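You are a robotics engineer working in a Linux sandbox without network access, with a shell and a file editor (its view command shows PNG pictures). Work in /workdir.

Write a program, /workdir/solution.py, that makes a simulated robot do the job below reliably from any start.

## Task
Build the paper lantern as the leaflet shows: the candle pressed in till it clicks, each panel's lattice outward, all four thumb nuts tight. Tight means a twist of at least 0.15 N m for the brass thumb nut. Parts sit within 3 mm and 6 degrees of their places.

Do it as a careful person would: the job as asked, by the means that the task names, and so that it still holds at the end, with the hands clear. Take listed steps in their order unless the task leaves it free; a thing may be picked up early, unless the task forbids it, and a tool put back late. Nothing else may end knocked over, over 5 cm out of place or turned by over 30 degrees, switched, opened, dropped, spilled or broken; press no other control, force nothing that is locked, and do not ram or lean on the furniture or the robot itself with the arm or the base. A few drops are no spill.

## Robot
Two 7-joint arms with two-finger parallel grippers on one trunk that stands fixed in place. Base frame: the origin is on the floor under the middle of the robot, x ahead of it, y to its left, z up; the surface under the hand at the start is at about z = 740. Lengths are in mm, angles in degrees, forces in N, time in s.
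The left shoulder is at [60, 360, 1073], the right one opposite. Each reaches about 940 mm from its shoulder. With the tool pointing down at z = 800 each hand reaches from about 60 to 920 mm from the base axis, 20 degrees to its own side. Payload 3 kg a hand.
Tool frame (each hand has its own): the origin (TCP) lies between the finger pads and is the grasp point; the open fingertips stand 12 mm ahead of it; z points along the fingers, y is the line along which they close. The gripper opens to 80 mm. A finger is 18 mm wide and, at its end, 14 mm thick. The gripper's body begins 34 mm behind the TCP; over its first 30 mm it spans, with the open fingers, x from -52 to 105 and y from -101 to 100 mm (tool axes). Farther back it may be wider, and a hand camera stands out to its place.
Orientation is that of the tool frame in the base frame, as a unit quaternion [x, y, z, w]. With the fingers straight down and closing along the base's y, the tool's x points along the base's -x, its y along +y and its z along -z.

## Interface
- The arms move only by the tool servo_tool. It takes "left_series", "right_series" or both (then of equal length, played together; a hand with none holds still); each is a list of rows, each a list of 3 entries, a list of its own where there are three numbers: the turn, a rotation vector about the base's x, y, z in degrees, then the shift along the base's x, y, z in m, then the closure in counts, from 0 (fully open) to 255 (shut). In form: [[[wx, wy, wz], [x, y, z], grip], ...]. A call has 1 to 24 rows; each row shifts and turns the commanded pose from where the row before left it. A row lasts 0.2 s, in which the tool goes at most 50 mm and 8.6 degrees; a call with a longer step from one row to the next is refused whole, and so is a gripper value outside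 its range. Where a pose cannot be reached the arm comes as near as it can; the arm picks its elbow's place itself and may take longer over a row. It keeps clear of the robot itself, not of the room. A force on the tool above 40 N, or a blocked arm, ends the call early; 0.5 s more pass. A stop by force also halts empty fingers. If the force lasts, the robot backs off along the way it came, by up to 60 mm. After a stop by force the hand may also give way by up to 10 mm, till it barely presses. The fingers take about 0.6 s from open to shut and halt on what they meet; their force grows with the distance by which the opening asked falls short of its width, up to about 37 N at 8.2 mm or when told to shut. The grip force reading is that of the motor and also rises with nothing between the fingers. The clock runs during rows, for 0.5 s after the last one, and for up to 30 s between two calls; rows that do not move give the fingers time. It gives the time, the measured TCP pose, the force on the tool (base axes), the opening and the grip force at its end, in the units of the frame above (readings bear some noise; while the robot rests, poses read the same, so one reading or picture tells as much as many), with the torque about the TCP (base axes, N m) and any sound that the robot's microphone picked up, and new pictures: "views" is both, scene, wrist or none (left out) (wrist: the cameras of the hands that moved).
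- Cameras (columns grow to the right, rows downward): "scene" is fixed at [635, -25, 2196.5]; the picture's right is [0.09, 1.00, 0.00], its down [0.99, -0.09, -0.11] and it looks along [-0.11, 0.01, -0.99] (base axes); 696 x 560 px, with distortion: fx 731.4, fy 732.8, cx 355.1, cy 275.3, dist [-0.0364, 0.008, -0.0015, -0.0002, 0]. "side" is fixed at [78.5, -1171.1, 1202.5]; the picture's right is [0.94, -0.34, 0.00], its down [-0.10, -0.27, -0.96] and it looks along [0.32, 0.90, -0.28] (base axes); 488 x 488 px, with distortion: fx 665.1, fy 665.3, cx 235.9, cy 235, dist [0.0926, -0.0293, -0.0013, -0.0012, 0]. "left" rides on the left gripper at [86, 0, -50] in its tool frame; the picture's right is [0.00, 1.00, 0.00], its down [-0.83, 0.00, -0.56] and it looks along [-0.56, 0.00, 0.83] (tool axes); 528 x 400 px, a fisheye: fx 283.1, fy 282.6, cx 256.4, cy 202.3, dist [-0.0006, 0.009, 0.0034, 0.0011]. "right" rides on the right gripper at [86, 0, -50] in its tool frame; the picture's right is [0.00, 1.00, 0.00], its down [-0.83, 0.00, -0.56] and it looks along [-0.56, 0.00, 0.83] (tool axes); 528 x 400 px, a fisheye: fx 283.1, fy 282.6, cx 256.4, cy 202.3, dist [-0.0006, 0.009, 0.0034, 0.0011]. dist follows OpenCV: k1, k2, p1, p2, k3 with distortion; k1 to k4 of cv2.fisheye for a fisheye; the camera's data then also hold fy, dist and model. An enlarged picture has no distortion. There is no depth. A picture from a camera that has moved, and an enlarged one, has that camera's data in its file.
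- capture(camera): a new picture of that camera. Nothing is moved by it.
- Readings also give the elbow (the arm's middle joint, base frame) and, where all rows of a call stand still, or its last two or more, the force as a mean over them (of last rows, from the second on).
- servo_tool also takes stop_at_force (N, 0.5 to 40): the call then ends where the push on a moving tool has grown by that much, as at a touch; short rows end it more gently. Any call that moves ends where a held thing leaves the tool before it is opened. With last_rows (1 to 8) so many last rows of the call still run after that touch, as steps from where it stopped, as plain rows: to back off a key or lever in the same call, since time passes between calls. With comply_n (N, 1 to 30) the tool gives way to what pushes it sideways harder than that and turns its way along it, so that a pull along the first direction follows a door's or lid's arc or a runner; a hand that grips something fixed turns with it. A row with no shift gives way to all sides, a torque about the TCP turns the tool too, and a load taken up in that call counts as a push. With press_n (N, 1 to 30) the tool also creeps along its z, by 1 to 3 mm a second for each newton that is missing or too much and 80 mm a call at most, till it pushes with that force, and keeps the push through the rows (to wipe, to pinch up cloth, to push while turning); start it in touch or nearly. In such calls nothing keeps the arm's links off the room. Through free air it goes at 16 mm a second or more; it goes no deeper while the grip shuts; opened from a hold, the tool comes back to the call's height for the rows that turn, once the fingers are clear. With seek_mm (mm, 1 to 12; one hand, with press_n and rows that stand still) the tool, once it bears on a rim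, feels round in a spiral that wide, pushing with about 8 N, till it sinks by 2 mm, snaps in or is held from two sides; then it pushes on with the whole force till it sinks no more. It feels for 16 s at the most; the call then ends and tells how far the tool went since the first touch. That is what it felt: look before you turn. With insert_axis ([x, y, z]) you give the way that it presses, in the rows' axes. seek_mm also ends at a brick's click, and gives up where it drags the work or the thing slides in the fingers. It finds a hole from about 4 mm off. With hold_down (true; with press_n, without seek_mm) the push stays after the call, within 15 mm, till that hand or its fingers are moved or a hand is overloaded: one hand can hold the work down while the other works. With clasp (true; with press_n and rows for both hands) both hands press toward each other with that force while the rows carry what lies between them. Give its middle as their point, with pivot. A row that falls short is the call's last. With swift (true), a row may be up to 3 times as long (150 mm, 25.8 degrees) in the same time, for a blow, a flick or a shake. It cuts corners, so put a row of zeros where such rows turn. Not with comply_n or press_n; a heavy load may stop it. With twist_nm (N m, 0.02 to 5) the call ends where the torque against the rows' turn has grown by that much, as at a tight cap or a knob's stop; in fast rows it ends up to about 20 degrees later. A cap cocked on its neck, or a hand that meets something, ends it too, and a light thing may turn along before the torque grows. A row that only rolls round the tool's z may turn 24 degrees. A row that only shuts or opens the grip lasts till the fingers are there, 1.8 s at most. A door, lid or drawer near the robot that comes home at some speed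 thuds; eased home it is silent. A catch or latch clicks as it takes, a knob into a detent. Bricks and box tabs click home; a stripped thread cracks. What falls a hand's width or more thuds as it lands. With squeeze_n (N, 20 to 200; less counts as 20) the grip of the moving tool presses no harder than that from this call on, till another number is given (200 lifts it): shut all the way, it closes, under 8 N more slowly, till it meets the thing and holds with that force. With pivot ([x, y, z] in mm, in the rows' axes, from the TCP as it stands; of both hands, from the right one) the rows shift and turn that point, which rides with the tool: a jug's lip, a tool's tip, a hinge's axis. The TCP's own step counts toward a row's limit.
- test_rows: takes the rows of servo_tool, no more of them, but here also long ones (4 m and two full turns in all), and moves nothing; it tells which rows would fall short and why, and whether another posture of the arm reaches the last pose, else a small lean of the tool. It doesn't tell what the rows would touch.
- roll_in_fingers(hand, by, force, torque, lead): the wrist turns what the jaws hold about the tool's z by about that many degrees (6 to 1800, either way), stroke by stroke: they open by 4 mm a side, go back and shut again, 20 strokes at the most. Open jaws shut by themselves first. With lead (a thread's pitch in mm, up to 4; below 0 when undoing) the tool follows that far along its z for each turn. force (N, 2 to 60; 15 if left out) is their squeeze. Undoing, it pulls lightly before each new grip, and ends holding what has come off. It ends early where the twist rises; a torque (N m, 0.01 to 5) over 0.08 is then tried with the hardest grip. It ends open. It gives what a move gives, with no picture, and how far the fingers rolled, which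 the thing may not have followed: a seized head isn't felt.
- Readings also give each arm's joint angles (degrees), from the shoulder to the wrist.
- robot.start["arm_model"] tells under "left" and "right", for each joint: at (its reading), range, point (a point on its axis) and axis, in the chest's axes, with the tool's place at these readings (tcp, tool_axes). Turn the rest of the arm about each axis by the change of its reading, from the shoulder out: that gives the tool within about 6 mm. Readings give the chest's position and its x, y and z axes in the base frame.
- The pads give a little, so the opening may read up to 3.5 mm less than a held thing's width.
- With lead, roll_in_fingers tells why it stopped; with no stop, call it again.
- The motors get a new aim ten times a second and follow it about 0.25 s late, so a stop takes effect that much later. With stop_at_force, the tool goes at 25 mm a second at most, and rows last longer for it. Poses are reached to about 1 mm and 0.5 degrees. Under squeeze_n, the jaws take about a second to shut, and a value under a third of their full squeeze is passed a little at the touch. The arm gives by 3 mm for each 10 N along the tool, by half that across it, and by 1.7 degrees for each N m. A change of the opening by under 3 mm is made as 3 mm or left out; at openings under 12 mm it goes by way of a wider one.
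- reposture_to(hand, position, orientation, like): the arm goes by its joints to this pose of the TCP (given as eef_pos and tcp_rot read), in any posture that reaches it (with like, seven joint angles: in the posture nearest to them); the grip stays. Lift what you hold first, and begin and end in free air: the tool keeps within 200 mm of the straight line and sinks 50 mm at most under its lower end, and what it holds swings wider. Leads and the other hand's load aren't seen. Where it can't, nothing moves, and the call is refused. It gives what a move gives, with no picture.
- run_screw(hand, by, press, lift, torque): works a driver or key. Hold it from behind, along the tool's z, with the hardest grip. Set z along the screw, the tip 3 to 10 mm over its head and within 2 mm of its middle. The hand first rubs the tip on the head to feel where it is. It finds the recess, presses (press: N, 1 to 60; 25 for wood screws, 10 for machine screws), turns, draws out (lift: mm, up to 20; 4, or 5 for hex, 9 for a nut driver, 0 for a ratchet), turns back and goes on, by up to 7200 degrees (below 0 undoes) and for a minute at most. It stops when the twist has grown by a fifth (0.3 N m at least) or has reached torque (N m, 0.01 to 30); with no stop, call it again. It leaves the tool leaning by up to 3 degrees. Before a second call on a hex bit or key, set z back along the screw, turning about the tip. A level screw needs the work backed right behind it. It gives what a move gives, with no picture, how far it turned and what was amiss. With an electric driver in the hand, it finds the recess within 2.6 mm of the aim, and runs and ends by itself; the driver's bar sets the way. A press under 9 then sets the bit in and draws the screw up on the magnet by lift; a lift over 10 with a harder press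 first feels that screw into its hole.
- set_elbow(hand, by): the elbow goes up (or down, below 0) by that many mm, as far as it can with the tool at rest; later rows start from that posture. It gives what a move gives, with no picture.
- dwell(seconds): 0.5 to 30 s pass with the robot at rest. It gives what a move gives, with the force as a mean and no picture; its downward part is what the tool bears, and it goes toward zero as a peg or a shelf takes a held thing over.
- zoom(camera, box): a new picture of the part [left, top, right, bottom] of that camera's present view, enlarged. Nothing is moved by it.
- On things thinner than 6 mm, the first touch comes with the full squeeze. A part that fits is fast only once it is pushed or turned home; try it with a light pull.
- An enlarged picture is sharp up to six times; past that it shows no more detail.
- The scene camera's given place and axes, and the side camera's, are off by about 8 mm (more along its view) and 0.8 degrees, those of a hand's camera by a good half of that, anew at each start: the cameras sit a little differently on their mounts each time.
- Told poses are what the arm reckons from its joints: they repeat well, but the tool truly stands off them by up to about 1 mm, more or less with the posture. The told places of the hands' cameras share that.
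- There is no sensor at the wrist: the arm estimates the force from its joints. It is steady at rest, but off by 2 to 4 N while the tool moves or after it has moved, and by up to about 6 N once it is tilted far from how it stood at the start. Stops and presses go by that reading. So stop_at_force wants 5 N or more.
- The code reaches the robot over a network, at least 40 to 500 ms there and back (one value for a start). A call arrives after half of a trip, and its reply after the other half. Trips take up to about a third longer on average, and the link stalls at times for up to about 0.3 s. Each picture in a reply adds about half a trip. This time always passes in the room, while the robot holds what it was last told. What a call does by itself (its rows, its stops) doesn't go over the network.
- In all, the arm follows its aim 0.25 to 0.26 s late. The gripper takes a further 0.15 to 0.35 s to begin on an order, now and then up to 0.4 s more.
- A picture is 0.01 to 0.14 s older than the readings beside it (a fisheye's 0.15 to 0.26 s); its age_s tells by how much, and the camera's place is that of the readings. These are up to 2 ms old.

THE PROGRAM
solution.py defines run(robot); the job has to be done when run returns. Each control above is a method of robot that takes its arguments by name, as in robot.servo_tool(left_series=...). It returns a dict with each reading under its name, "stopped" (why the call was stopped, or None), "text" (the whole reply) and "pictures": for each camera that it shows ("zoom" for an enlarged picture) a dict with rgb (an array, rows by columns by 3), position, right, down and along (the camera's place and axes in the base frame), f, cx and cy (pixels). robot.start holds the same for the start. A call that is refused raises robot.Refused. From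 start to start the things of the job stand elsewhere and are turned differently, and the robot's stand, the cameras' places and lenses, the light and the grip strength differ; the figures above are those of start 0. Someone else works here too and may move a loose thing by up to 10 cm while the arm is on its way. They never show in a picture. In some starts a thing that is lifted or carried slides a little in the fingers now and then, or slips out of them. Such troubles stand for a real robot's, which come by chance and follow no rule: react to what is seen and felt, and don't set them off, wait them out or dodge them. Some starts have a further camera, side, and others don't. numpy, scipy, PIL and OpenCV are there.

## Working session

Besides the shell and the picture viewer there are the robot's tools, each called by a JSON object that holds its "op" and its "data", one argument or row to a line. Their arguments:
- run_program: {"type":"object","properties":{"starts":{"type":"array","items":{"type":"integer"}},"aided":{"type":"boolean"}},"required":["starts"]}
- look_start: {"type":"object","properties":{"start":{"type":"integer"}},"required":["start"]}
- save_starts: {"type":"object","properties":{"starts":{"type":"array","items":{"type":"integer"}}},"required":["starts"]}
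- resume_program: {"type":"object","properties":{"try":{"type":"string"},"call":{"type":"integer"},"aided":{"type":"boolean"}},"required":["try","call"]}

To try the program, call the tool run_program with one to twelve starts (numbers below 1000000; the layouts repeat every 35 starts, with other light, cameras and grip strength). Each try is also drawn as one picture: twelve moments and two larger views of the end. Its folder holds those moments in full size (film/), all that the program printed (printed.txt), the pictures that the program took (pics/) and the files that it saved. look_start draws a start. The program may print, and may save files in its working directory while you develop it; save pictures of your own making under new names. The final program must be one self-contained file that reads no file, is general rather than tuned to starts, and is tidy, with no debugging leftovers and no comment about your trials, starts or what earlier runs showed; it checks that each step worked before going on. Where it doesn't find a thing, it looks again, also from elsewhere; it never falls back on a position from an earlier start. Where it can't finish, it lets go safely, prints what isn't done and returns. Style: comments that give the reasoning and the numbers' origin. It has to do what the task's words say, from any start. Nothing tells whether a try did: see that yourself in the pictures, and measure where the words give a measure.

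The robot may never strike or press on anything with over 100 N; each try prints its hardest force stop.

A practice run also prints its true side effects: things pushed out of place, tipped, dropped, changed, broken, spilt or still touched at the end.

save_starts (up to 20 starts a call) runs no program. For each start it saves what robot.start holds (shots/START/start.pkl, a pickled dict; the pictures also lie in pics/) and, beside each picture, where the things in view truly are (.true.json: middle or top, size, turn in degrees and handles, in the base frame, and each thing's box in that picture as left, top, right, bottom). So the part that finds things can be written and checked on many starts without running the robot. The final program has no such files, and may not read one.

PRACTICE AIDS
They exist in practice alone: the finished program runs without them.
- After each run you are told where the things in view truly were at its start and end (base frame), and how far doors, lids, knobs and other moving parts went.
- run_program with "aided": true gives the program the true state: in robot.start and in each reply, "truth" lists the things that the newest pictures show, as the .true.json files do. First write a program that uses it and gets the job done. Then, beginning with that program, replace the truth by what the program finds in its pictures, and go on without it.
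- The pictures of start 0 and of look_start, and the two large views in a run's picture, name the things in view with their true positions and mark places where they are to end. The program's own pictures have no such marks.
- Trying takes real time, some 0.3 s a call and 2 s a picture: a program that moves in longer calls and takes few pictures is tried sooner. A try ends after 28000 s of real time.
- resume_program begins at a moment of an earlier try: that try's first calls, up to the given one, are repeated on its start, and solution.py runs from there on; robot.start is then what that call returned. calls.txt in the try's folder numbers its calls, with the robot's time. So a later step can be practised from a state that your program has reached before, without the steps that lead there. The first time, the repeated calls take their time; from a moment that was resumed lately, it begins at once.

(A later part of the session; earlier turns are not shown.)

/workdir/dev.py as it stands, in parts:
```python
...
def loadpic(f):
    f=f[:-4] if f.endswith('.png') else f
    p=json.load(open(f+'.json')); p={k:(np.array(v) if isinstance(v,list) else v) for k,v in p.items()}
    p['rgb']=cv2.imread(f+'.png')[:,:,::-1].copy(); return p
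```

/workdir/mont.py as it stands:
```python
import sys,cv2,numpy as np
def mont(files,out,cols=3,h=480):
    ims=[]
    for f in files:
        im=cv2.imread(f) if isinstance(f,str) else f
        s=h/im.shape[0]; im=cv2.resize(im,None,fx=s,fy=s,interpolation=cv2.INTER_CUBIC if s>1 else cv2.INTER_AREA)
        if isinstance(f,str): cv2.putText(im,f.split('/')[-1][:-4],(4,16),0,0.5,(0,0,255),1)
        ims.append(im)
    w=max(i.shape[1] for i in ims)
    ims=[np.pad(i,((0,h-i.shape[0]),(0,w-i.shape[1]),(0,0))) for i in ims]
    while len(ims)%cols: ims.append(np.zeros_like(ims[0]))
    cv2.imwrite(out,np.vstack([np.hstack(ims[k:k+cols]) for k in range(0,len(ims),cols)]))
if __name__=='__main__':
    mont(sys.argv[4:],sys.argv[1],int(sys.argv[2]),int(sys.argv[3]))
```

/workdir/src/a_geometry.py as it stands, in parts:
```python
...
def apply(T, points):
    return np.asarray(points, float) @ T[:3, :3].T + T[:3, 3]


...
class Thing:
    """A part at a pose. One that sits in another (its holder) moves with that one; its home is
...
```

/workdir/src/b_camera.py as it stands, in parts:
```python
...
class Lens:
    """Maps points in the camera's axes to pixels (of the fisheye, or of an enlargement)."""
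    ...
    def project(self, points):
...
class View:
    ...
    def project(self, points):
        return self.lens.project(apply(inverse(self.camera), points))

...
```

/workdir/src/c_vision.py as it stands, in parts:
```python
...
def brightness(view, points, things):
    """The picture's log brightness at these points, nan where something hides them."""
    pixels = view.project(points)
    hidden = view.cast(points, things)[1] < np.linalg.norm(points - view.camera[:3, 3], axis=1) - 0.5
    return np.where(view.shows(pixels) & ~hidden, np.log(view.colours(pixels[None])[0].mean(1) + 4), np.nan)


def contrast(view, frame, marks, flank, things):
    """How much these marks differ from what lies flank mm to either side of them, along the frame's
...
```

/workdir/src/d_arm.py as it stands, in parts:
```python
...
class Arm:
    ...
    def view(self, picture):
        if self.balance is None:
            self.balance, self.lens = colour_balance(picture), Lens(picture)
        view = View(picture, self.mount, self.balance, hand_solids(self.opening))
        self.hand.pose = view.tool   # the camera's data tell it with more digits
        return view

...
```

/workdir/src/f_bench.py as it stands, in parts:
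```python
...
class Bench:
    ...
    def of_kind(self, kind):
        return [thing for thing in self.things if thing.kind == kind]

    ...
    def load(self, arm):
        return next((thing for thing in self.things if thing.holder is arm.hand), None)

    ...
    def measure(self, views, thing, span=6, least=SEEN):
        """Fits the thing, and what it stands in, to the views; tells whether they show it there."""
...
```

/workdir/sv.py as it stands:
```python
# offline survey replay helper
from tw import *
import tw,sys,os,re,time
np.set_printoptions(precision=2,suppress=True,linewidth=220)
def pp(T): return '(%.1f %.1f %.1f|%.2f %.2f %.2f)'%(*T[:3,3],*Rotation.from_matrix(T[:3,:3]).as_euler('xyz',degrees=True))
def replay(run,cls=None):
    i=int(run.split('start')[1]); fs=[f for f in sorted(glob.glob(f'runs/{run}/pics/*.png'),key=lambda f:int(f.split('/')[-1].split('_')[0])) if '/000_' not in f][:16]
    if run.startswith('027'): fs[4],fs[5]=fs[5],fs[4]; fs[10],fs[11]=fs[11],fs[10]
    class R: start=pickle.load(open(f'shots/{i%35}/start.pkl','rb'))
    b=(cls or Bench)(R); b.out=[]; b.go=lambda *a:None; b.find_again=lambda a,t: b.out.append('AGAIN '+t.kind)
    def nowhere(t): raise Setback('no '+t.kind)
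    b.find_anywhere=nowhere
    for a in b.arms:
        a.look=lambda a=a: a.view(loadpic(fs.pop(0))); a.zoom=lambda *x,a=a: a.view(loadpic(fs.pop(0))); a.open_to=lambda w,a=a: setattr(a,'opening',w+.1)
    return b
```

```bash
cd /workdir && L(){ awk -v a=$2 -v b=$3 '$1>=a && $1<=b' runs/029_start$1/log.txt | cut -c1-${4:-210}; }; n=$(grep -m1 "doesn't stay" runs/029_start11/log.txt | awk '{print $1}'); [ -z "$n" ] && grep -n "> fit_panel" runs/029_start11/log.txt; awk '/> fit_panel/{c++} c>=2 && c<=3' runs/029_start11/log.txt | cut -c1-220 | head -40
```

```text
 250    514 > fit_panel 
 252    522   plan     => left panel(724.5 107.1 748.0|-124.9 0.0 0.0) grip(0.0 0.0 122.0|-0.0 0.0 180.0)c0.0 seat(486.1 -30.3 770.0|131.2 0.0 0.0)
 255    529   fit 1 panel:0.32 panel stand:0.62 panel:0.44 panel:0.89 | panel stand(-2.1 1.8 0.6|-0.5 0.0 0.0) panel(-1.9 1.8 0.6|-0.4 0.0 0.9) panel(-1.3 1.8 0.6|-0.5 0.0 2.4) panel(-1.6 1.5 0.6|-0.5 0.0 0.1) f255_14
 255    529   > find_again  left panel(724.5 107.1 748.0|-124.9 0.0 0.0)
 257    534     search panel stand(676.5 143.9 740.0|-123.3 0.0 0.0) 0.49
 257    534     fit 1 panel stand:1.00 panel:0.83 panel:0.84 panel:0.40 | panel stand(1.1 0.9 0.0|-2.0 0.0 0.0) panel(0.5 1.1 0.0|-2.1 0.0 -1.7) panel(1.7 1.0 0.0|-2.1 0.0 2.1) panel(2.5 0.8 0.0|-2.0 0.0 1.4) 
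 258    534   plan     => left panel(726.0 108.5 748.0|-125.3 0.0 1.4) grip(0.0 0.0 122.0|-0.0 0.0 180.0)c0.0 seat(486.1 -30.3 770.0|131.2 0.0 0.0)
 261    544   fit 1 panel:0.49 panel stand:0.82 panel:0.88 panel:0.87 | panel stand(0.1 0.9 1.4|0.1 0.0 0.0) panel(-0.4 0.4 1.4|-0.7 0.0 -1.6) panel(0.4 1.2 1.4|-0.1 0.0 2.3) panel(-0.7 0.9 1.4|-1.9 0.0 0.5) f261_15
 261    544   > find_again  left panel(726.0 108.5 748.0|-125.3 0.0 1.4)
 263    548     search panel stand(677.0 142.0 740.0|-125.2 0.0 0.0) 0.52
 263    548     fit 1 panel stand:1.00 panel:0.83 panel:0.84 panel:0.77 | panel stand(-0.3 -0.5 0.0|-0.1 0.0 0.0) panel(-0.4 -0.3 0.0|-0.1 0.0 -1.7) panel(-0.2 -0.4 0.0|-0.2 0.0 2.1) panel(-0.2 -0.3 0.0|-0.3 0.0 -1.8) 
 264    548   plan     => left panel(725.9 107.7 748.0|-125.5 0.0 -1.8) grip(0.0 0.0 122.0|-0.0 0.0 180.0)c0.0 seat(486.1 -30.3 770.0|131.2 0.0 0.0)
 267    558   fit 1 panel:0.54 panel stand:0.97 panel:0.85 panel:0.89 | panel stand(0.3 1.2 1.4|-0.1 0.0 0.0) panel(-0.0 0.6 1.4|-0.6 0.0 -1.6) panel(0.6 1.4 1.4|-0.0 0.0 2.3) panel(0.4 1.1 1.4|0.2 0.0 -1.8) 
 267    558   > find_again  left panel(725.9 107.7 748.0|-125.5 0.0 -1.8)
 269    563     search panel stand(677.9 142.4 740.0|-125.3 0.0 0.0) 0.53
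 269    563     fit 1 panel stand:1.00 panel:0.85 panel:0.84 panel:0.75 | panel stand(0.8 -1.0 -0.0|0.1 0.0 0.0) panel(0.7 -0.8 -0.0|-0.1 0.0 -1.7) panel(0.8 -0.9 -0.0|-0.1 0.0 2.1) panel(0.8 -0.9 -0.0|-0.2 0.0 -1.8) 
 270    563   plan     => left panel(725.6 107.6 748.0|-125.5 0.0 -1.8) grip(0.0 0.0 122.0|-0.0 0.0 180.0)c0.0 seat(486.1 -30.3 770.0|131.2 0.0 0.0)
 273    573   fit 1 panel:0.90 panel stand:1.00 panel:0.81 panel:0.88 | panel stand(0.0 1.0 1.5|-0.2 0.0 0.0) panel(-0.3 0.4 1.5|-0.6 0.0 -1.6) panel(0.3 1.1 1.5|-0.1 0.0 2.3) panel(0.0 1.0 1.5|-0.1 0.0 -1.8) 
 273    573   > grasp  left panel(726.3 107.1 748.0|-125.3 0.0 -1.8) grip(0.0 0.0 122.0|-0.0 0.0 180.0)c0.0
 274    576     steer 1 miss [ 0.21 -0.56  0.63] lag [3.08 2.41 1.53] q7 44.7 75 stretch 638
 276    579     shut 4.4 30.7
 277    581   > put  left panel(727.8 106.9 772.2|-125.6 0.2 -1.4) seat(486.1 -30.3 770.0|131.2 0.0 0.0)
 277    581     > lower  left panel(727.8 106.9 772.2|-125.6 0.2 -1.4) seat(486.1 -30.3 770.0|131.2 0.0 0.0) 0 0
 280    586       fit 2 panel:1.00 | panel(-0.3 -0.3 -0.0|-0.2 -0.2 -0.1) 
 280    586       gauge_load  left panel(603.0 26.1 954.0|130.9 0.0 0.4) => True
 282    590       fit 1 panel:0.99 base:0.86 post:0.88 post:0.91 post:0.90 post:0.38 panel:1.00 candle:0.66 | base(0.5 0.5 -0.2|0.0 0.0 0.0) post(-0.5 0.3 -0.2|0.0 -0.2 0.1) post(-0.8 -1.2 -0.2|-1.6 -0.2 -0.1) 
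 282    590       line_up  left panel(483.1 -33.6 926.6|130.9 0.1 0.5) seat(486.8 -30.4 770.0|131.2 0.0 0.0) => True True
 284    594       steer 2 miss [-0.11  0.2  -0.2 ] lag [2.35 1.99 1.86] q7 -46.1 -7 stretch 525
 285    596       sink_to left (487.0 -30.1 1026.5|131.4 0.2 -179.9) 6 => 0.40
 286    596       fit 1 panel:0.96 base:0.76 post:0.95 post:0.94 post:1.00 post:0.50 panel:1.00 candle:0.54 | base(-0.2 -0.1 -0.1|-0.0 0.0 0.0) post(-0.1 -0.5 -0.1|-0.2 -0.1 0.0) post(-0.4 -0.2 -0.1|-1.5 -0.2 0.0) 
 286    596       line_up  left panel(487.4 -30.8 905.1|130.9 0.1 0.5) seat(486.6 -30.3 770.0|131.2 0.0 0.0) => True True
 288    599       steer 2 miss [-0.03  0.02  1.  ] lag [2.63 1.65 2.23] q7 -46.9 -7 stretch 516
 290    607       touch stopped in row 4 (  F [1.4, -0.3, 0.6] T [-0.01, 0.28, 0.13] o 4.4
 290    607       sink_to left (486.8 -30.2 887.5|131.4 0.2 -179.9) 6 => 4.60
 290    607     lower => True
 290    607   > release  left panel(487.2 -30.3 769.6|130.9 0.0 0.4) seat(486.6 -30.3 770.0|131.2 0.0 0.0)
 293    611   fit 1 panel:0.94 base:0.59 post:0.92 post:0.85 post:0.98 panel:1.00 candle:0.63 | base(0.1 -0.4 0.7|-0.1 0.0 0.0) panel(-0.2 0.4 0.7|-0.3 0.0 -0.0) 
 293    611   confirm  left panel(486.4 -30.7 770.0|130.9 0.0 -0.0) seat(486.4 -30.7 770.0|131.1 0.0 0.0) => None
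 293    611 > fit_panel 
 295    618   plan     => right panel(660.7 153.9 748.0|-125.8 0.0 -1.6) grip(0.0 0.0 122.0|-0.0 0.0 180.0)c0.0 seat(396.0 -109.6 770.0|-48.9 0.0 0.0)
```

```bash
cd /workdir && awk '/> fit_candle/{c++} c>=1' runs/029_start17/log.txt | cut -c1-220 | head -36; ls runs/029_start17/*.jpg | head -30 | xargs -n1 basename | tr '\n' ' '
```

```text
 135    334 > fit_candle 
 137    340   > look_over  right candle(710.5 -318.2 758.0|4.7 90.0 0.0)  
 139    344     fit 1 candle:0.97 | candle(1.0 1.1 1.4|0.0 0.0 -0.0) 
 139    344     wick_turn  candle(711.9 -317.0 758.0|4.7 90.0 0.0)  => None
 141    348     fit 1 candle:1.00 | candle(1.2 0.1 -1.0|-0.0 0.0 0.0) 
 141    348     wick_turn  candle(710.9 -317.0 758.0|4.7 90.0 0.0)  => 180
 141    348   look_over => 180
 142    348   plan     => right candle(765.7 -312.5 758.0|-175.3 90.0 0.0) grip(-1.0 0.0 35.0|180.0 45.0 180.0)c0.0 seat(435.2 148.5 772.5|166.0 0.0 0.0)
 145    355   fit 1 candle:0.99 | candle(1.2 -0.0 -0.1|-0.0 0.0 -0.1) 
 145    355   > grasp  right candle(765.8 -312.5 758.0|-175.3 90.0 0.0) grip(-1.0 0.0 35.0|180.0 45.0 180.0)c0.0
 147    358     steer 2 miss [0.04 0.05 0.14] lag [ 0.95 -0.7   1.44] q7 -97.3 -181 stretch 509
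 149    362     shut 35.6 23.5
 151    363     fit 1 candle:1.00 | candle(0.3 0.0 0.2|-0.0 0.2 0.1) 
 151    363     gauge_load  right candle(765.8 -312.9 781.9|-93.8 89.4 81.3) => True
 151    363   > put  right candle(765.8 -312.9 781.9|-93.8 89.4 81.3) seat(435.2 148.5 772.5|166.0 0.0 0.0)
 151    363     > lower  right candle(765.8 -312.9 781.9|-93.8 89.4 81.3) seat(435.2 148.5 772.5|166.0 0.0 0.0) 0 0
 154    372       fit 1 candle:0.30 base:0.86 | base(-0.8 -0.5 -1.0|-0.1 0.0 0.0) candle(0.0 0.1 0.0|-0.0 -0.4 0.1) f154_7
 154    372       line_up  right candle(434.5 148.9 792.3|166.4 -0.2 -0.4) seat(435.2 148.5 772.5|166.0 0.0 0.0) => False True
 156    373       fit 1 candle:0.39 | candle(0.1 0.1 0.0|-0.0 -0.3 0.1) f156_8
 156    373       fit 1 candle:0.14 | candle(-19.1 0.3 2.3|0.0 5.1 0.2) f156_9
 156    373       gauge_load  right candle(434.5 148.9 792.4|166.4 -0.2 -0.4) => False
 156    373       !! lower the candle is not seen in the fingers
 157    377     > lower  right candle(434.5 149.2 948.6|166.4 -0.6 -0.2) seat(435.2 148.5 772.5|166.0 0.0 0.0) 0 0
 159    379       fit 1 candle:0.29 base:0.82 | base(-0.7 -0.4 -1.3|-0.1 0.0 0.0) candle(-0.2 0.0 -0.1|-0.0 0.1 -0.0) f159_10
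 159    379       line_up  right candle(435.0 148.8 792.2|166.5 -0.5 -0.1) seat(435.2 148.5 772.5|166.0 0.0 0.0) => False True
 161    380       fit 1 candle:0.24 | candle(-1.5 -0.3 -0.2|-0.0 1.5 -0.4) f161_11
 161    380       fit 1 candle:0.15 | candle(0.1 -0.1 1.2|0.0 -9.8 0.0) f161_12
 161    380       gauge_load  right candle(434.9 148.9 792.3|166.5 -0.5 -0.1) => False
 161    380       !! lower the candle is not seen in the fingers
 162    384     > lower  right candle(434.1 149.2 949.2|166.3 -0.6 -0.3) seat(435.2 148.5 772.5|166.0 0.0 0.0) 1 0
 164    386       fit 1 candle:0.21 base:0.85 | base(-0.7 -0.5 -2.1|-0.0 0.0 0.0) candle(-0.1 -0.1 -0.6|-0.0 -1.0 -0.2) f164_13
 164    386       line_up  right candle(434.8 148.8 792.3|166.5 -0.5 -0.1) seat(435.2 148.5 772.5|166.0 0.0 0.0) => False True
 166    387       fit 1 candle:0.39 | candle(-0.2 -0.0 -0.3|-0.0 -0.3 -0.1) f166_14
 166    387       fit 1 candle:0.38 | candle(0.8 0.2 0.2|0.0 -1.0 0.2) f166_15
 166    387       gauge_load  right candle(434.7 148.9 792.4|166.5 -0.5 -0.1) => False
 166    387       !! lower the candle is not seen in the fingers
f154_7.jpg f156_8.jpg f156_9.jpg f159_10.jpg f161_11.jpg f161_12.jpg f164_13.jpg f166_14.jpg f166_15.jpg f169_16.jpg f171_17.jpg f171_18.jpg f174_19.jpg f176_20.jpg f176_21.jpg f179_22.jpg f181_23.jpg f181_24.jpg f203_25.jpg f205_26.jpg f205_27.jpg f208_28.jpg f210_29.jpg f210_30.jpg f213_31.jpg f215_32.jpg f215_33.jpg f218_34.jpg f220_35.jpg f220_36.jpg 
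```

```bash
cd /workdir && python3 mont.py m.png 3 420 runs/029_start17/f154_7.jpg runs/029_start17/f156_8.jpg $(ls runs/029_start17/pics/*zoom.png | tail -1) runs/029_start11/f255_14.jpg runs/029_start11/f261_15.jpg runs/029_start11/f267_*.jpg 2>&1 | tail -1; ls runs/029_start11/*.jpg | xargs -n1 basename | tr '\n' ' '; tail -45 runs/029_start17/log.txt | grep -E "wick|fit" | head -8 | cut -c1-160
```

```text
AttributeError: 'NoneType' object has no attribute 'shape'
f112_7.jpg f114_8.jpg f114_9.jpg f115_10.jpg f117_11.jpg f117_12.jpg f118_13.jpg f255_14.jpg f261_15.jpg f38_0.jpg f38_1.jpg f38_2.jpg f38_3.jpg f38_4.jpg f38_5.jpg f38_6.jpg  246    516     fit 1 candle:1.00 | candle(0.7 -0.1 0.7|-0.0 0.0 -0.1) 
 246    516     wick_turn  candle(767.3 -310.1 758.0|-175.3 90.0 0.0)  => None
 248    518     fit 1 candle:1.00 | candle(0.7 1.1 0.1|0.0 0.0 0.2) 
 248    518     wick_turn  candle(767.2 -311.2 758.0|-175.5 90.0 0.0)  => None
 250    521     fit 1 candle:1.00 | candle(0.8 -0.6 -0.6|-0.0 0.0 -0.0) 
 250    521     wick_turn  candle(767.7 -310.5 758.0|-175.5 90.0 0.0)  => None
 250    521 > fit_candle 
 252    523     fit 1 candle:1.00 | candle(0.8 -0.4 0.2|-0.0 0.0 -0.2) 
```

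```bash
cd /workdir && python3 mont.py m.png 3 420 runs/029_start17/f154_7.jpg runs/029_start17/f156_8.jpg $(ls runs/029_start17/pics/*zoom.png | tail -2) runs/029_start11/f255_14.jpg runs/029_start11/f261_15.jpg; grep -E "^ *(11[2-9]) " runs/029_start11/log.txt | cut -c1-180
```

```text
 112    266       fit 1 candle:0.54 base:0.88 | base(-2.0 -0.9 -1.1|0.4 0.0 0.0) candle(-0.0 0.0 0.6|-0.0 -0.5 0.1) f112_7
 112    266       line_up  right candle(440.6 -71.5 795.2|41.2 0.2 -0.1) seat(442.5 -69.8 772.5|41.1 0.0 0.0) => False True
 114    268       fit 1 candle:0.63 | candle(0.4 0.0 0.3|-0.0 -2.5 0.3) f114_8
 114    268       fit 1 candle:0.53 | candle(-2.0 -0.3 0.7|-0.0 -2.6 0.3) f114_9
 114    268       gauge_load  right candle(440.9 -71.2 795.5|41.2 -2.3 0.2) => True
 114    268     lower => False
 114    268     > lower  right candle(440.9 -71.2 795.5|41.2 -2.3 0.2) seat(442.5 -69.8 772.5|41.1 0.0 0.0) 0 0
 115    268       fit 1 candle:0.54 base:0.88 | base(-2.0 -0.8 -1.1|0.4 0.0 0.0) candle(-0.2 0.0 0.5|-0.0 0.7 -0.1) f115_10
 115    268       line_up  right candle(440.9 -71.2 795.5|41.2 -2.3 0.2) seat(442.5 -69.8 772.5|41.1 0.0 0.0) => False True
 117    272       fit 1 candle:0.68 | candle(0.0 0.0 0.1|-0.0 -0.2 0.0) f117_11
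 117    272       fit 1 candle:0.68 | candle(0.0 0.0 0.1|-0.0 -0.3 0.0) f117_12
 117    272       gauge_load  right candle(440.9 -71.1 795.5|41.2 -2.5 0.2) => True
 117    272     lower => False
 117    272     > lower  right candle(440.9 -71.1 795.5|41.2 -2.5 0.2) seat(442.5 -69.8 772.5|41.1 0.0 0.0) 1 0
 118    272       fit 1 candle:0.62 base:0.88 | base(-2.0 -0.8 -1.1|0.4 0.0 0.0) candle(0.1 -0.0 0.0|-0.0 -1.2 0.1) f118_13
 118    272       line_up  right candle(441.0 -71.1 795.6|41.2 -3.7 0.4) seat(440.5 -68.8 772.5|41.5 0.0 0.0) => True True
```

View /workdir/m.png

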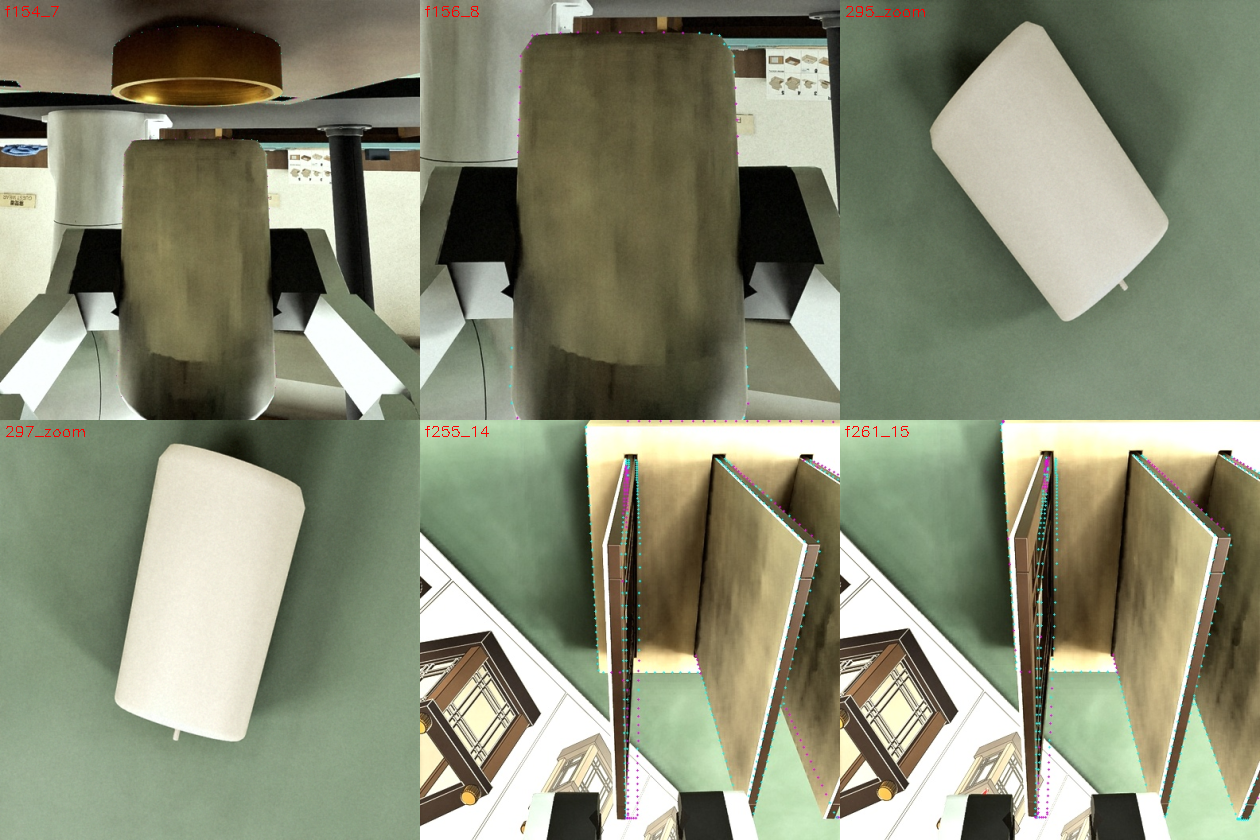

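```bash
cd /workdir && cat >> sv.py <<'E'
def load_state(f,cls=None,robot=None):
    D=pickle.load(open(f,'rb'))
    class R: start=pickle.load(open('shots/0/start.pkl','rb'))
    b=(cls or Lantern)(robot or R); T=[]
    for k,p,h,ho,fi in D['things']:
        t=Thing(k,p); t.home=h; T.append(t)
    for t,(k,p,h,ho,fi) in zip(T,D['things']):
        t.holder=None if ho is None else (T[ho] if isinstance(ho,int) else [a.hand for a in b.arms if a.name==ho][0])
        if fi: b.fitted.append(t)
    b.things=T; b.base=b.of_kind('base')[0]
    for a,(m,bal,aim,cl,lens) in zip(b.arms,D['arms']):
        a.mount.pose=m; a.balance=bal; a.aim=aim; a.hand.pose=aim; a.closure=cl; a.opening=80*(1-cl/255); a.lens=Lens.__new__(Lens); vars(a.lens).update(lens)
    b.clutter,b.table,b.field,b.work_spot,b.panels_sorted=D['clutter'].astype(float),D['table'],D['field'],D['work'],D['sorted']; b.calibrated=b.surveyed=True
    return b
E
ls runs/029_start17/*.pkl | xargs -n1 basename | tr '\n' ' '
cat > t1.py <<'E'
from sv import *
b=load_state(sorted(glob.glob('runs/029_start17/step2*.pkl'))[-1]); a=b.arms[0]; c=b.of_kind('candle')[0]
for f in ('295','297'):
    v=a.view(loadpic(f'runs/029_start17/pics/{f}_zoom.png')); print(b.measure([v],c),pp(c.pose))
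    for face,o in ((55,1),(0,-1)):
        print(face,[np.round(contrast(v,c.pose,[(0,y,face+o*z) for z in (2.5,3,3.5,4)],3,b.things),2).tolist() for y in (-1,-.5,0,.5,1)])
    print([ (z,brightness(v,apply(c.pose,[(0,y,55+z) for y in (-3,-1,0,1,3)]),b.things)) for z in (1,2,3,4,5)])
E
python3 t1.py
```

```text
step135.pkl step189.pkl step238.pkl step244.pkl step250.pkl step256.pkl step58.pkl True (767.4 -310.6 758.0|175.28 90.00 0.00)
55 [[0.029999999329447746, 0.05999999865889549, 0.0, 0.009999999776482582], [0.6000000238418579, 0.5799999833106995, 0.550000011920929, 0.10999999940395355], [0.5600000023841858, 0.5799999833106995, 0.550000011920929, 0.23000000417232513], [0.4399999976158142, 0.5099999904632568, 0.5099999904632568, 0.07999999821186066], [0.05999999865889549, 0.0, 0.0, 0.009999999776482582]]
0 [[0.11999999731779099, 0.25, 0.2199999988079071, 0.3100000023841858], [0.23000000417232513, 0.3100000023841858, 0.25, 0.2199999988079071], [0.03999999910593033, 0.11999999731779099, 0.41999998688697815, 0.1599999964237213], [0.0, 0.1599999964237213, 0.029999999329447746, 0.03999999910593033], [0.4000000059604645, 0.07999999821186066, 0.33000001311302185, 0.14000000059604645]]
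[(1, array([nan, nan, nan, nan, nan], dtype=float32)), (2, array([4.65,  nan,  nan,  nan, 4.69], dtype=float32)), (3, array([4.72, 4.77, 5.33, 4.74, 4.74], dtype=float32)), (4, array([4.79, 4.77, 5.02, 4.78, 4.77], dtype=float32)), (5, array([4.77, 4.81, 4.81, 4.76, 4.81], dtype=float32))]
True (767.0 -310.4 758.0|175.44 90.00 0.00)
55 [[0.05999999865889549, 0.009999999776482582, 0.009999999776482582, 0.019999999552965164], [0.5799999833106995, 0.5600000023841858, 0.6100000143051147, 0.05999999865889549], [0.5799999833106995, 0.5799999833106995, 0.6100000143051147, 0.05000000074505806], [0.46000000834465027, 0.49000000953674316, 0.4699999988079071, 0.009999999776482582], [0.009999999776482582, 0.0, 0.019999999552965164, 0.009999999776482582]]
0 [[0.47999998927116394, 0.5, 0.5099999904632568, 0.41999998688697815], [0.3700000047683716, 0.25999999046325684, 0.3700000047683716, 0.25999999046325684], [0.18000000715255737, 0.3799999952316284, 0.3199999928474426, 0.17000000178813934], [0.1899999976158142, 0.009999999776482582, 0.05000000074505806, 0.009999999776482582], [0.05000000074505806, 0.03999999910593033, 0.23999999463558197, 0.3400000035762787]]
[(1, array([nan, nan, nan, nan, nan], dtype=float32)), (2, array([4.82, 4.84, 5.43, 4.84, 4.84], dtype=float32)), (3, array([4.85, 4.89, 5.46, 4.84, 4.87], dtype=float32)), (4, array([4.9 , 4.93, 4.96, 4.94, 4.91], dtype=float32)), (5, array([4.93, 4.92, 4.92, 4.9 , 4.96], dtype=float32))]<sys>:0: UserWarning: Gimbal lock detected. Setting third angle to zero since it is not possible to uniquely determine all angles.
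```

```bash
cd /workdir && cat > t1.py <<'E'
from sv import *
from mont import mont
b=load_state(sorted(glob.glob('runs/029_start17/step2*.pkl'))[-1]); a=b.arms[0]; c=b.of_kind('candle')[0]; ims=[]
for f in ('295','297'):
    v=a.view(loadpic(f'runs/029_start17/pics/{f}_zoom.png')); print(b.measure([v],c))
    P=apply(c.pose,[(0,y,z) for z in (-3,58) for y in np.arange(-4,4.1,1)])
    print(brightness(v,P,b.things),v.project(P)[[0,4,8]])
    im=np.clip(v.rgb,0,255).astype(np.uint8)[:,:,::-1].copy()
    for u,w in v.project(P): cv2.circle(im,(int(u),int(w)),1,(0,0,255),-1)
    ims.append(im)
mont(ims,'m.png',2,528)
E
python3 t1.py
```

```text
True
[3.29 3.18 2.95 3.   3.06 3.04 3.26 3.43 3.63 4.72 4.72 4.73 4.77 5.33 4.74 4.71 4.74 4.74] [[146.91  99.87]
 [162.18  82.5 ]
 [177.65  64.88]]
True
[3.53 3.27 3.22 2.97 2.89 3.25 3.47 3.64 3.81 4.83 4.85 4.85 4.89 5.46 4.84 4.91 4.87 4.87] [[280.42  32.93]
 [301.26  40.09]
 [321.99  47.22]]
```

View /workdir/m.png

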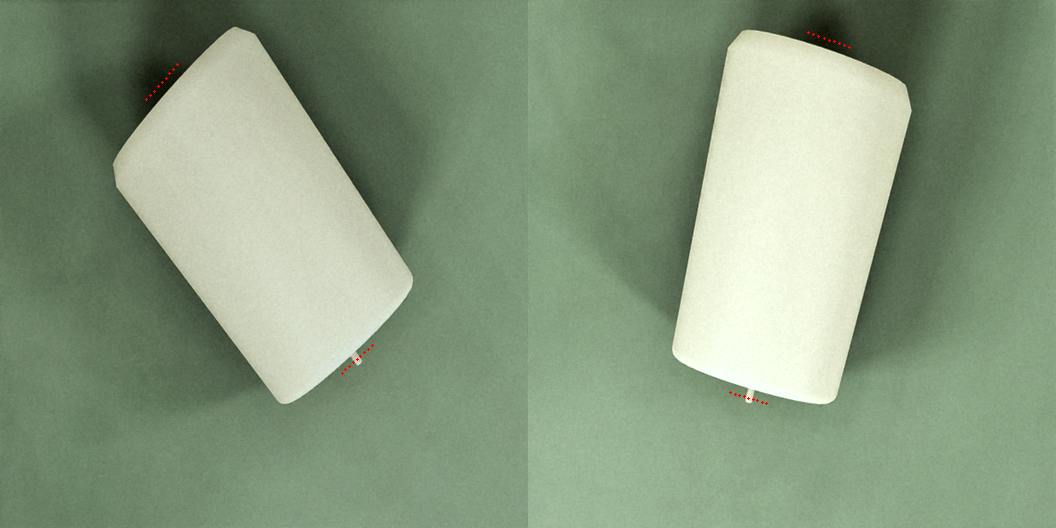

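```bash
cd /workdir && L(){ awk -v a=$2 -v b=$3 '$1>=a && $1<=b' runs/029_start$1/log.txt | cut -c1-${4:-190}; }; for s in 9 13; do grep -n -E "!!|STOP" runs/029_start$s/log.txt | cut -c1-170; done; echo; n=$(grep -m1 "> fit_nut" runs/029_start9/log.txt | awk '{print $1}'); L 9 $n 999 | grep -v " end " | tail -n +2 | head -60
```

```text
65:  81    171   !! plan no grip takes the candle to its place
76:  93    192         STOP stopped in row 4 (left hand): the held thing left the tool; the commanded pose is now the measured one heard None
77:  93    192         !! lower the left arm was stopped on its way: stopped in row 4 (left hand): the held thing left the tool; the commanded pose is now the measured on
78:  93    192       !! put the candle has slipped from the fingers
109: 127    255     STOP stopped in row 3 (left hand): the force on the tool changed by as much as was asked; the commanded pose now lies on the row's line, as far along 
326: 363    602       STOP stopped in row 11 (right hand): the held thing left the tool; the commanded pose is now the measured one heard thud
327: 363    602       !! lower the right arm was stopped on its way: stopped in row 11 (right hand): the held thing left the tool; the commanded pose is now the measured 
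328: 363    602     !! put the nut has slipped from the fingers
359: 408    838   !! confirm the nut is not in its place
86: 110    239     STOP stopped in row 3 (right hand): the force on the tool changed by as much as was asked; the commanded pose now lies on the row's line, as far along 
287: 339    583     STOP stopped in row 5 (left hand): the held thing left the tool; the commanded pose is now the measured one heard None
288: 339    583     !! grasp the left arm was stopped on its way: stopped in row 5 (left hand): the held thing left the tool; the commanded pose is now the measured one
370: 464   1087     !! grasp the fingers met something on their way to the nut
377: 474   1102     STOP stopped in row 1 (right hand): the arm was blocked (forearm on something outside); the commanded pose is now the measured one heard None
402: 508   1327   !! plan no grip takes the nut to its place

 351    579   confirm  left frame(474.8 45.1 900.0|-37.5 0.0 0.0) seat(475.8 43.9 900.0|-37.4 0.0 0.0) => None
 351    579 > fit_nut 
 353    586   plan     => right nut(569.6 -270.6 740.0|-8.5 0.0 0.0) grip(0.0 0.0 15.0|-135.0 0.0 -180.0)c0.0 seat(464.6 128.0 914.0|82.6 0.0 0.0)
 356    591   fit 1 nut:1.00 | nut(0.4 1.1 -0.8|-3.5 0.0 0.0) 
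 356    591   > grasp  right nut(570.1 -269.6 740.0|-12.1 0.0 0.0) grip(0.0 0.0 15.0|-135.0 0.0 -180.0)c0.0
 358    594     steer 2 miss [-0.19 -0.2   0.6 ] lag [1.63 0.07 1.36] q7 -4.5 -23 stretch 441
 360    597     shut 23.2 29.3
 362    598     fit 1 nut:0.93 | nut(0.6 0.6 -1.0|0.0 0.0 -0.0) 
 362    598     gauge_load  right nut(570.4 -268.9 763.8|-12.0 -0.1 -0.2) => True
 362    598   > put  right nut(570.4 -268.9 763.8|-12.0 -0.1 -0.2) seat(464.6 128.0 914.0|82.6 0.0 0.0)
 362    598     > lower  right nut(570.4 -268.9 763.8|-12.0 -0.1 -0.2) seat(464.6 128.0 914.0|82.6 0.0 0.0) 0 0
 363    602       STOP stopped in row 11 (right hand): the held thing left the tool; the commanded pose is now the measured one heard thud
 363    602       !! lower the right arm was stopped on its way: stopped in row 11 (right hand): the held thing left the tool; the commanded pose is now the measured one
 363    602     !! put the nut has slipped from the fingers
 363    602 > look_for_dropped  right nut(526.7 -108.9 946.7|26.3 0.2 -0.0)
 367    606   fit 1 nut:0.00 | nut(0.0 0.0 0.0|0.0 0.0 0.0) f367_2
 367    606   search nut(660.4 -191.2 740.0|-12.1 0.0 0.0) 0.69
 367    606   fit 1 nut:0.82 | nut(-0.2 -0.9 -0.0|-5.9 0.0 0.0) 
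 367    606 > fit_nut 
 368    606   plan     => right nut(800.9 -211.9 740.0|3.2 0.0 0.0) grip(0.0 0.0 15.0|180.0 0.0 180.0)c0.0 seat(464.6 128.0 914.0|82.6 0.0 0.0)
 371    614   fit 1 nut:1.00 | nut(0.2 0.1 -0.3|0.3 0.0 0.0) 
 371    614   > grasp  right nut(801.1 -211.7 740.0|3.5 0.0 0.0) grip(0.0 0.0 15.0|180.0 0.0 180.0)c0.0
 374    618     steer 3 miss [ 0.33 -0.11 -0.6 ] lag [ 0.17  0.4  -0.17] q7 18.1 8 stretch 674
 376    621     shut 22.7 30.2
 378    622     fit 1 nut:1.00 | nut(0.3 -0.0 -0.6|0.0 0.0 0.0) 
 378    622     gauge_load  right nut(801.2 -211.0 763.8|3.6 0.0 -0.2) => True
 378    622   > put  right nut(801.2 -211.0 763.8|3.6 0.0 -0.2) seat(464.6 128.0 914.0|82.6 0.0 0.0)
 378    622     > lower  right nut(801.2 -211.0 763.8|3.6 0.0 -0.2) seat(464.6 128.0 914.0|82.6 0.0 0.0) 0 0
 380    628       fit 1 nut:1.00 post:1.00 frame:0.77 | base(0.4 -0.9 -1.1|-0.0 0.0 0.0) post(0.8 0.2 -1.1|0.0 -0.0 0.5) nut(-0.0 0.0 -0.0|-0.0 0.0 -0.0) 
 380    628       line_up  right nut(465.1 129.0 925.6|82.3 0.1 0.1) seat(464.5 127.1 914.0|82.6 0.0 0.0) => True True
 382    630       steer 2 miss [-0.21  0.28 -0.35] lag [-1.04 -0.55  0.81] q7 -13.7 -32 stretch 550
 383    631       touch stopped in row 4 (  F [-1.5, 2.8, 1.8] T [-0.26, -0.16, 0.15] o 22.7
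 383    631       sink_to right (463.4 128.4 924.1|-97.4 0.0 -180.0) 6 => 11.95
 383    631     lower => True
 383    631   > tighten  right seat(464.5 127.1 914.0|82.6 0.0 0.0)
 384    681     roll None 720.0 6 [464.3, 128.4, 933.9] F [-0.8, -0.5, 1.9] T [0.07, -0.06, 0.08] None
 385    682     sink_to right (0.0 0.0 930.0|0.0 0.0 0.0) 6 => -0.60
 386    733     roll None 720.0 6 [465.1, 130.6, 927.8] F [-2.4, 0.4, 1.6] T [0.05, -0.3, 0.14] None
 387    784     roll None 720.0 6 [464.9, 131.0, 927.1] F [-2.7, -1.5, 2.0] T [0.12, -0.39, 0.14] None
 388    820     roll the twist at the wrist rose to the torque asked for 200.0 5 [463.8, 130.8, 927.0] F [-1.2, -0.5, 1.5] T [0.07, -0.16, 0.11] None
 395    828     shut 23.2 30.2
 405    836     twist  right => 0.23
 405    836   > release  right nut(464.5 127.1 914.0|82.6 0.0 0.0) seat(464.5 127.1 914.0|82.6 0.0 0.0)
 408    838   fit 1 nut:1.00 frame:0.88 | base(1.2 2.3 -0.7|0.5 0.0 0.0) nut(2.1 0.9 -0.7|0.5 0.0 0.0) 
 408    838   !! confirm the nut is not in its place
 409    844 mount (-1.3 0.7 -8.0|0.0 -0.6 -0.4)
 409    844 mount (-3.8 2.5 -0.3|-0.7 0.5 -0.2)
```

```bash
cd /workdir && L(){ awk -v a=$2 -v b=$3 '$1>=a && $1<=b' runs/029_start$1/log.txt | cut -c1-${4:-190}; }; n=$(grep -m1 "> fit_nut" runs/029_start11/log.txt | awk '{print $1}'); L 11 $n 999 | grep -v " end " | tail -n +2 | head -30; echo; grep -h -E "twist|sink_to.* 6 =>.*|confirm.*nut|fit 1 nut.*base" runs/029_start{3,10,13,15}/log.txt | grep -E "twist|nut" | grep -v "nut(.*|.*) *$" | cut -c1-150 | head -50
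```

```text
 581   1149   confirm  left frame(441.8 -68.4 900.0|-49.2 0.0 0.0) seat(442.0 -68.6 900.0|-49.0 0.0 0.0) => None
 581   1149 > fit_nut 
 583   1159   plan     => right nut(586.9 -371.1 740.0|5.3 0.0 0.0) grip(0.0 0.0 15.0|-150.0 0.0 -180.0)c0.0 seat(357.3 -62.7 914.0|71.0 0.0 0.0)
 586   1165   fit 1 nut:0.98 | nut(0.7 0.9 -0.3|-2.2 0.0 0.0) 
 586   1165   > grasp  right nut(587.5 -370.1 740.0|3.1 0.0 0.0) grip(0.0 0.0 15.0|-150.0 0.0 -180.0)c0.0
 588   1169     steer 2 miss [-0.49  0.31 -0.3 ] lag [ 0.14  0.61 -1.12] q7 13.5 -34 stretch 449
 590   1173     shut 23.5 31.2
 592   1175     fit 1 nut:1.00 | nut(1.0 0.7 -1.1|0.0 0.0 0.0) 
 592   1175     gauge_load  right nut(588.3 -369.0 763.3|3.0 -0.0 -0.1) => True
 592   1175   > put  right nut(588.3 -369.0 763.3|3.0 -0.0 -0.1) seat(357.3 -62.7 914.0|71.0 0.0 0.0)
 592   1175     > lower  right nut(588.3 -369.0 763.3|3.0 -0.0 -0.1) seat(357.3 -62.7 914.0|71.0 0.0 0.0) 0 0
 594   1181       fit 1 nut:0.97 post:0.72 panel:0.12 frame:0.78 | base(0.4 -1.7 -1.0|0.1 0.0 0.0) post(0.5 -2.8 -1.0|-0.2 0.5 0.5) nut(0.2 0.0 -0.1|-0.0 0.0 -0.0) 
 594   1181       line_up  right nut(356.7 -62.6 927.1|70.9 -0.2 -0.2) seat(356.3 -64.4 914.0|71.1 0.0 0.0) => True True
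 599   1188       steer 5 miss [ 0.28 -0.01  0.24] lag [ 0.57 -0.31  0.01] q7 -9.8 -57 stretch 336
 600   1190       touch stopped in row 3 (  F [0.9, 1.0, 0.6] T [-0.05, 0.22, 0.12] o 23.5
 600   1190       sink_to right (355.8 -68.1 924.6|-78.9 0.0 180.0) 6 => 11.76
 600   1190     lower => True
 600   1190   > tighten  right seat(356.3 -64.4 914.0|71.1 0.0 0.0)
 601   1212     roll the grip shut on nothing 140.0 2 [354.6, -68.2, 933.8] F [0.7, 0.9, -0.9] T [-0.07, 0.14, 0.21] thud
 601   1212     !! tighten the nut has left its stud
 601   1212   > release  right nut(356.3 -64.4 914.0|71.1 0.0 0.0) seat(356.3 -64.4 914.0|71.1 0.0 0.0)
 604   1221 mount (4.3 -2.0 -1.3|-0.2 -0.4 0.0)
 604   1221 mount (-0.9 -0.7 -2.3|0.6 0.2 0.2)

 395    913     roll the twist at the wrist rose to the torque asked for 147.0 4 [452.9, -33.3, 927.0] F [0.8, -1.7, -0.5] T [0.39, -0.04, -0.11] None
 412    932     twist  right => 0.40
 415    934   confirm  right nut(454.9 -34.7 914.0|-38.8 0.0 0.0) seat(455.3 -35.0 914.0|-38.8 0.0 0.0) => None
 434   1151     roll the twist at the wrist rose to the torque asked for 124.0 5 [360.4, 40.7, 927.0] F [0.3, -2.4, 0.3] T [0.22, 0.02, 0.07] None
 451   1170     twist  right => 0.24
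 454   1172   confirm  right nut(361.2 41.0 914.0|81.9 0.0 0.0) seat(360.8 39.8 914.0|81.9 0.0 0.0) => None
 490   1398     roll the twist at the wrist rose to the torque asked for 21.0 2 [529.4, 58.2, 926.6] F [-0.4, 0.3, -0.2] T [0.07, -0.06, 0.02] None
 507   1417     twist  right => 0.28
 510   1420   confirm  right nut(529.6 58.2 914.0|-38.5 0.0 0.0) seat(528.8 58.4 914.0|-38.5 0.0 0.0) => None
 499    914     roll the twist at the wrist rose to the torque asked for 12.0 2 [365.5, -26.0, 926.7] F [0.2, 1.9, 0.1] T [-0.24, -0.04, 0.05] None
 516    930     twist  right => 0.16
 519    932   confirm  right nut(366.0 -26.7 914.0|75.3 0.0 0.0) seat(366.3 -28.6 914.0|75.3 0.0 0.0) => None
 540   1126     roll the twist at the wrist rose to the torque asked for 11.0 2 [450.2, 58.9, 927.0] F [1.5, 2.7, 0.6] T [-0.2, 0.15, -0.05] None
 557   1141     twist  right => 0.13
 560   1144   confirm  right nut(450.8 58.8 914.0|76.0 0.0 0.0) seat(450.3 57.8 914.0|76.0 0.0 0.0) => None
 598   1398     twist  right => 0.26
 601   1401   confirm  right nut(536.6 -27.2 914.0|75.6 0.0 0.0) seat(536.6 -26.8 914.0|75.6 0.0 0.0) => None
 625   1625     roll the twist at the wrist rose to the torque asked for 342.0 5 [452.1, -111.1, 926.6] F [-0.1, 0.8, 0.0] T [-0.08, 0.02, -0.12] None
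 642   1641     twist  right => 0.23
 645   1643   confirm  right nut(452.4 -112.5 914.0|-44.5 0.0 0.0) seat(453.1 -113.8 914.0|-44.5 0.0 0.0) => None
 392    848     roll the twist at the wrist rose to the torque asked for 315.0 4 [433.9, -234.9, 927.4] F [-0.2, -0.1, -0.5] T [-0.14, 0.18, -0.15] No
 409    866     twist  right => 0.19
 412    869   confirm  right nut(432.3 -232.5 914.0|36.3 0.0 0.0) seat(432.5 -233.3 914.0|36.3 0.0 0.0) => None
 436   1053     roll the twist at the wrist rose to the torque asked for 691.0 6 [362.3, -136.4, 927.5] F [-0.5, 0.2, 0.4] T [-0.2, 0.2, -0.16] None
 453   1071     twist  right => 0.25
 456   1074   confirm  right nut(360.8 -134.3 914.0|35.4 0.0 0.0) seat(360.8 -134.4 914.0|35.4 0.0 0.0) => None
 488   1307     roll the twist at the wrist rose to the torque asked for 116.0 3 [458.6, -65.4, 927.1] F [-0.1, -0.4, 0.5] T [-0.19, 0.31, -0.18] None
 505   1325     twist  right => 0.10
 508   1327   confirm  right nut(458.4 -64.8 914.0|35.4 0.0 0.0) seat(459.7 -66.1 914.0|35.4 0.0 0.0) => None
 560   1629     twist  right => 0.19
 563   1632   confirm  right nut(529.9 -163.2 914.0|35.2 0.0 0.0) seat(529.9 -164.2 914.0|35.2 0.0 0.0) => None
 459    990     roll the twist at the wrist rose to the torque asked for 209.0 4 [481.7, -32.0, 926.9] F [-1.6, -0.8, -1.4] T [0.23, -0.13, 0.02] None
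 476   1009     twist  right => 0.28
 479   1012   confirm  right nut(480.6 -33.1 914.0|69.5 0.0 0.0) seat(482.2 -33.2 914.0|69.5 0.0 0.0) => None
 523   1307     roll the twist at the wrist rose to the torque asked for 596.0 8 [389.1, -108.9, 926.3] F [-2.1, -0.2, -1.1] T [0.06, -0.16, 0.01] Non
 540   1325     twist  right => 0.21
 543   1328   !! confirm the nut is not in its place
```

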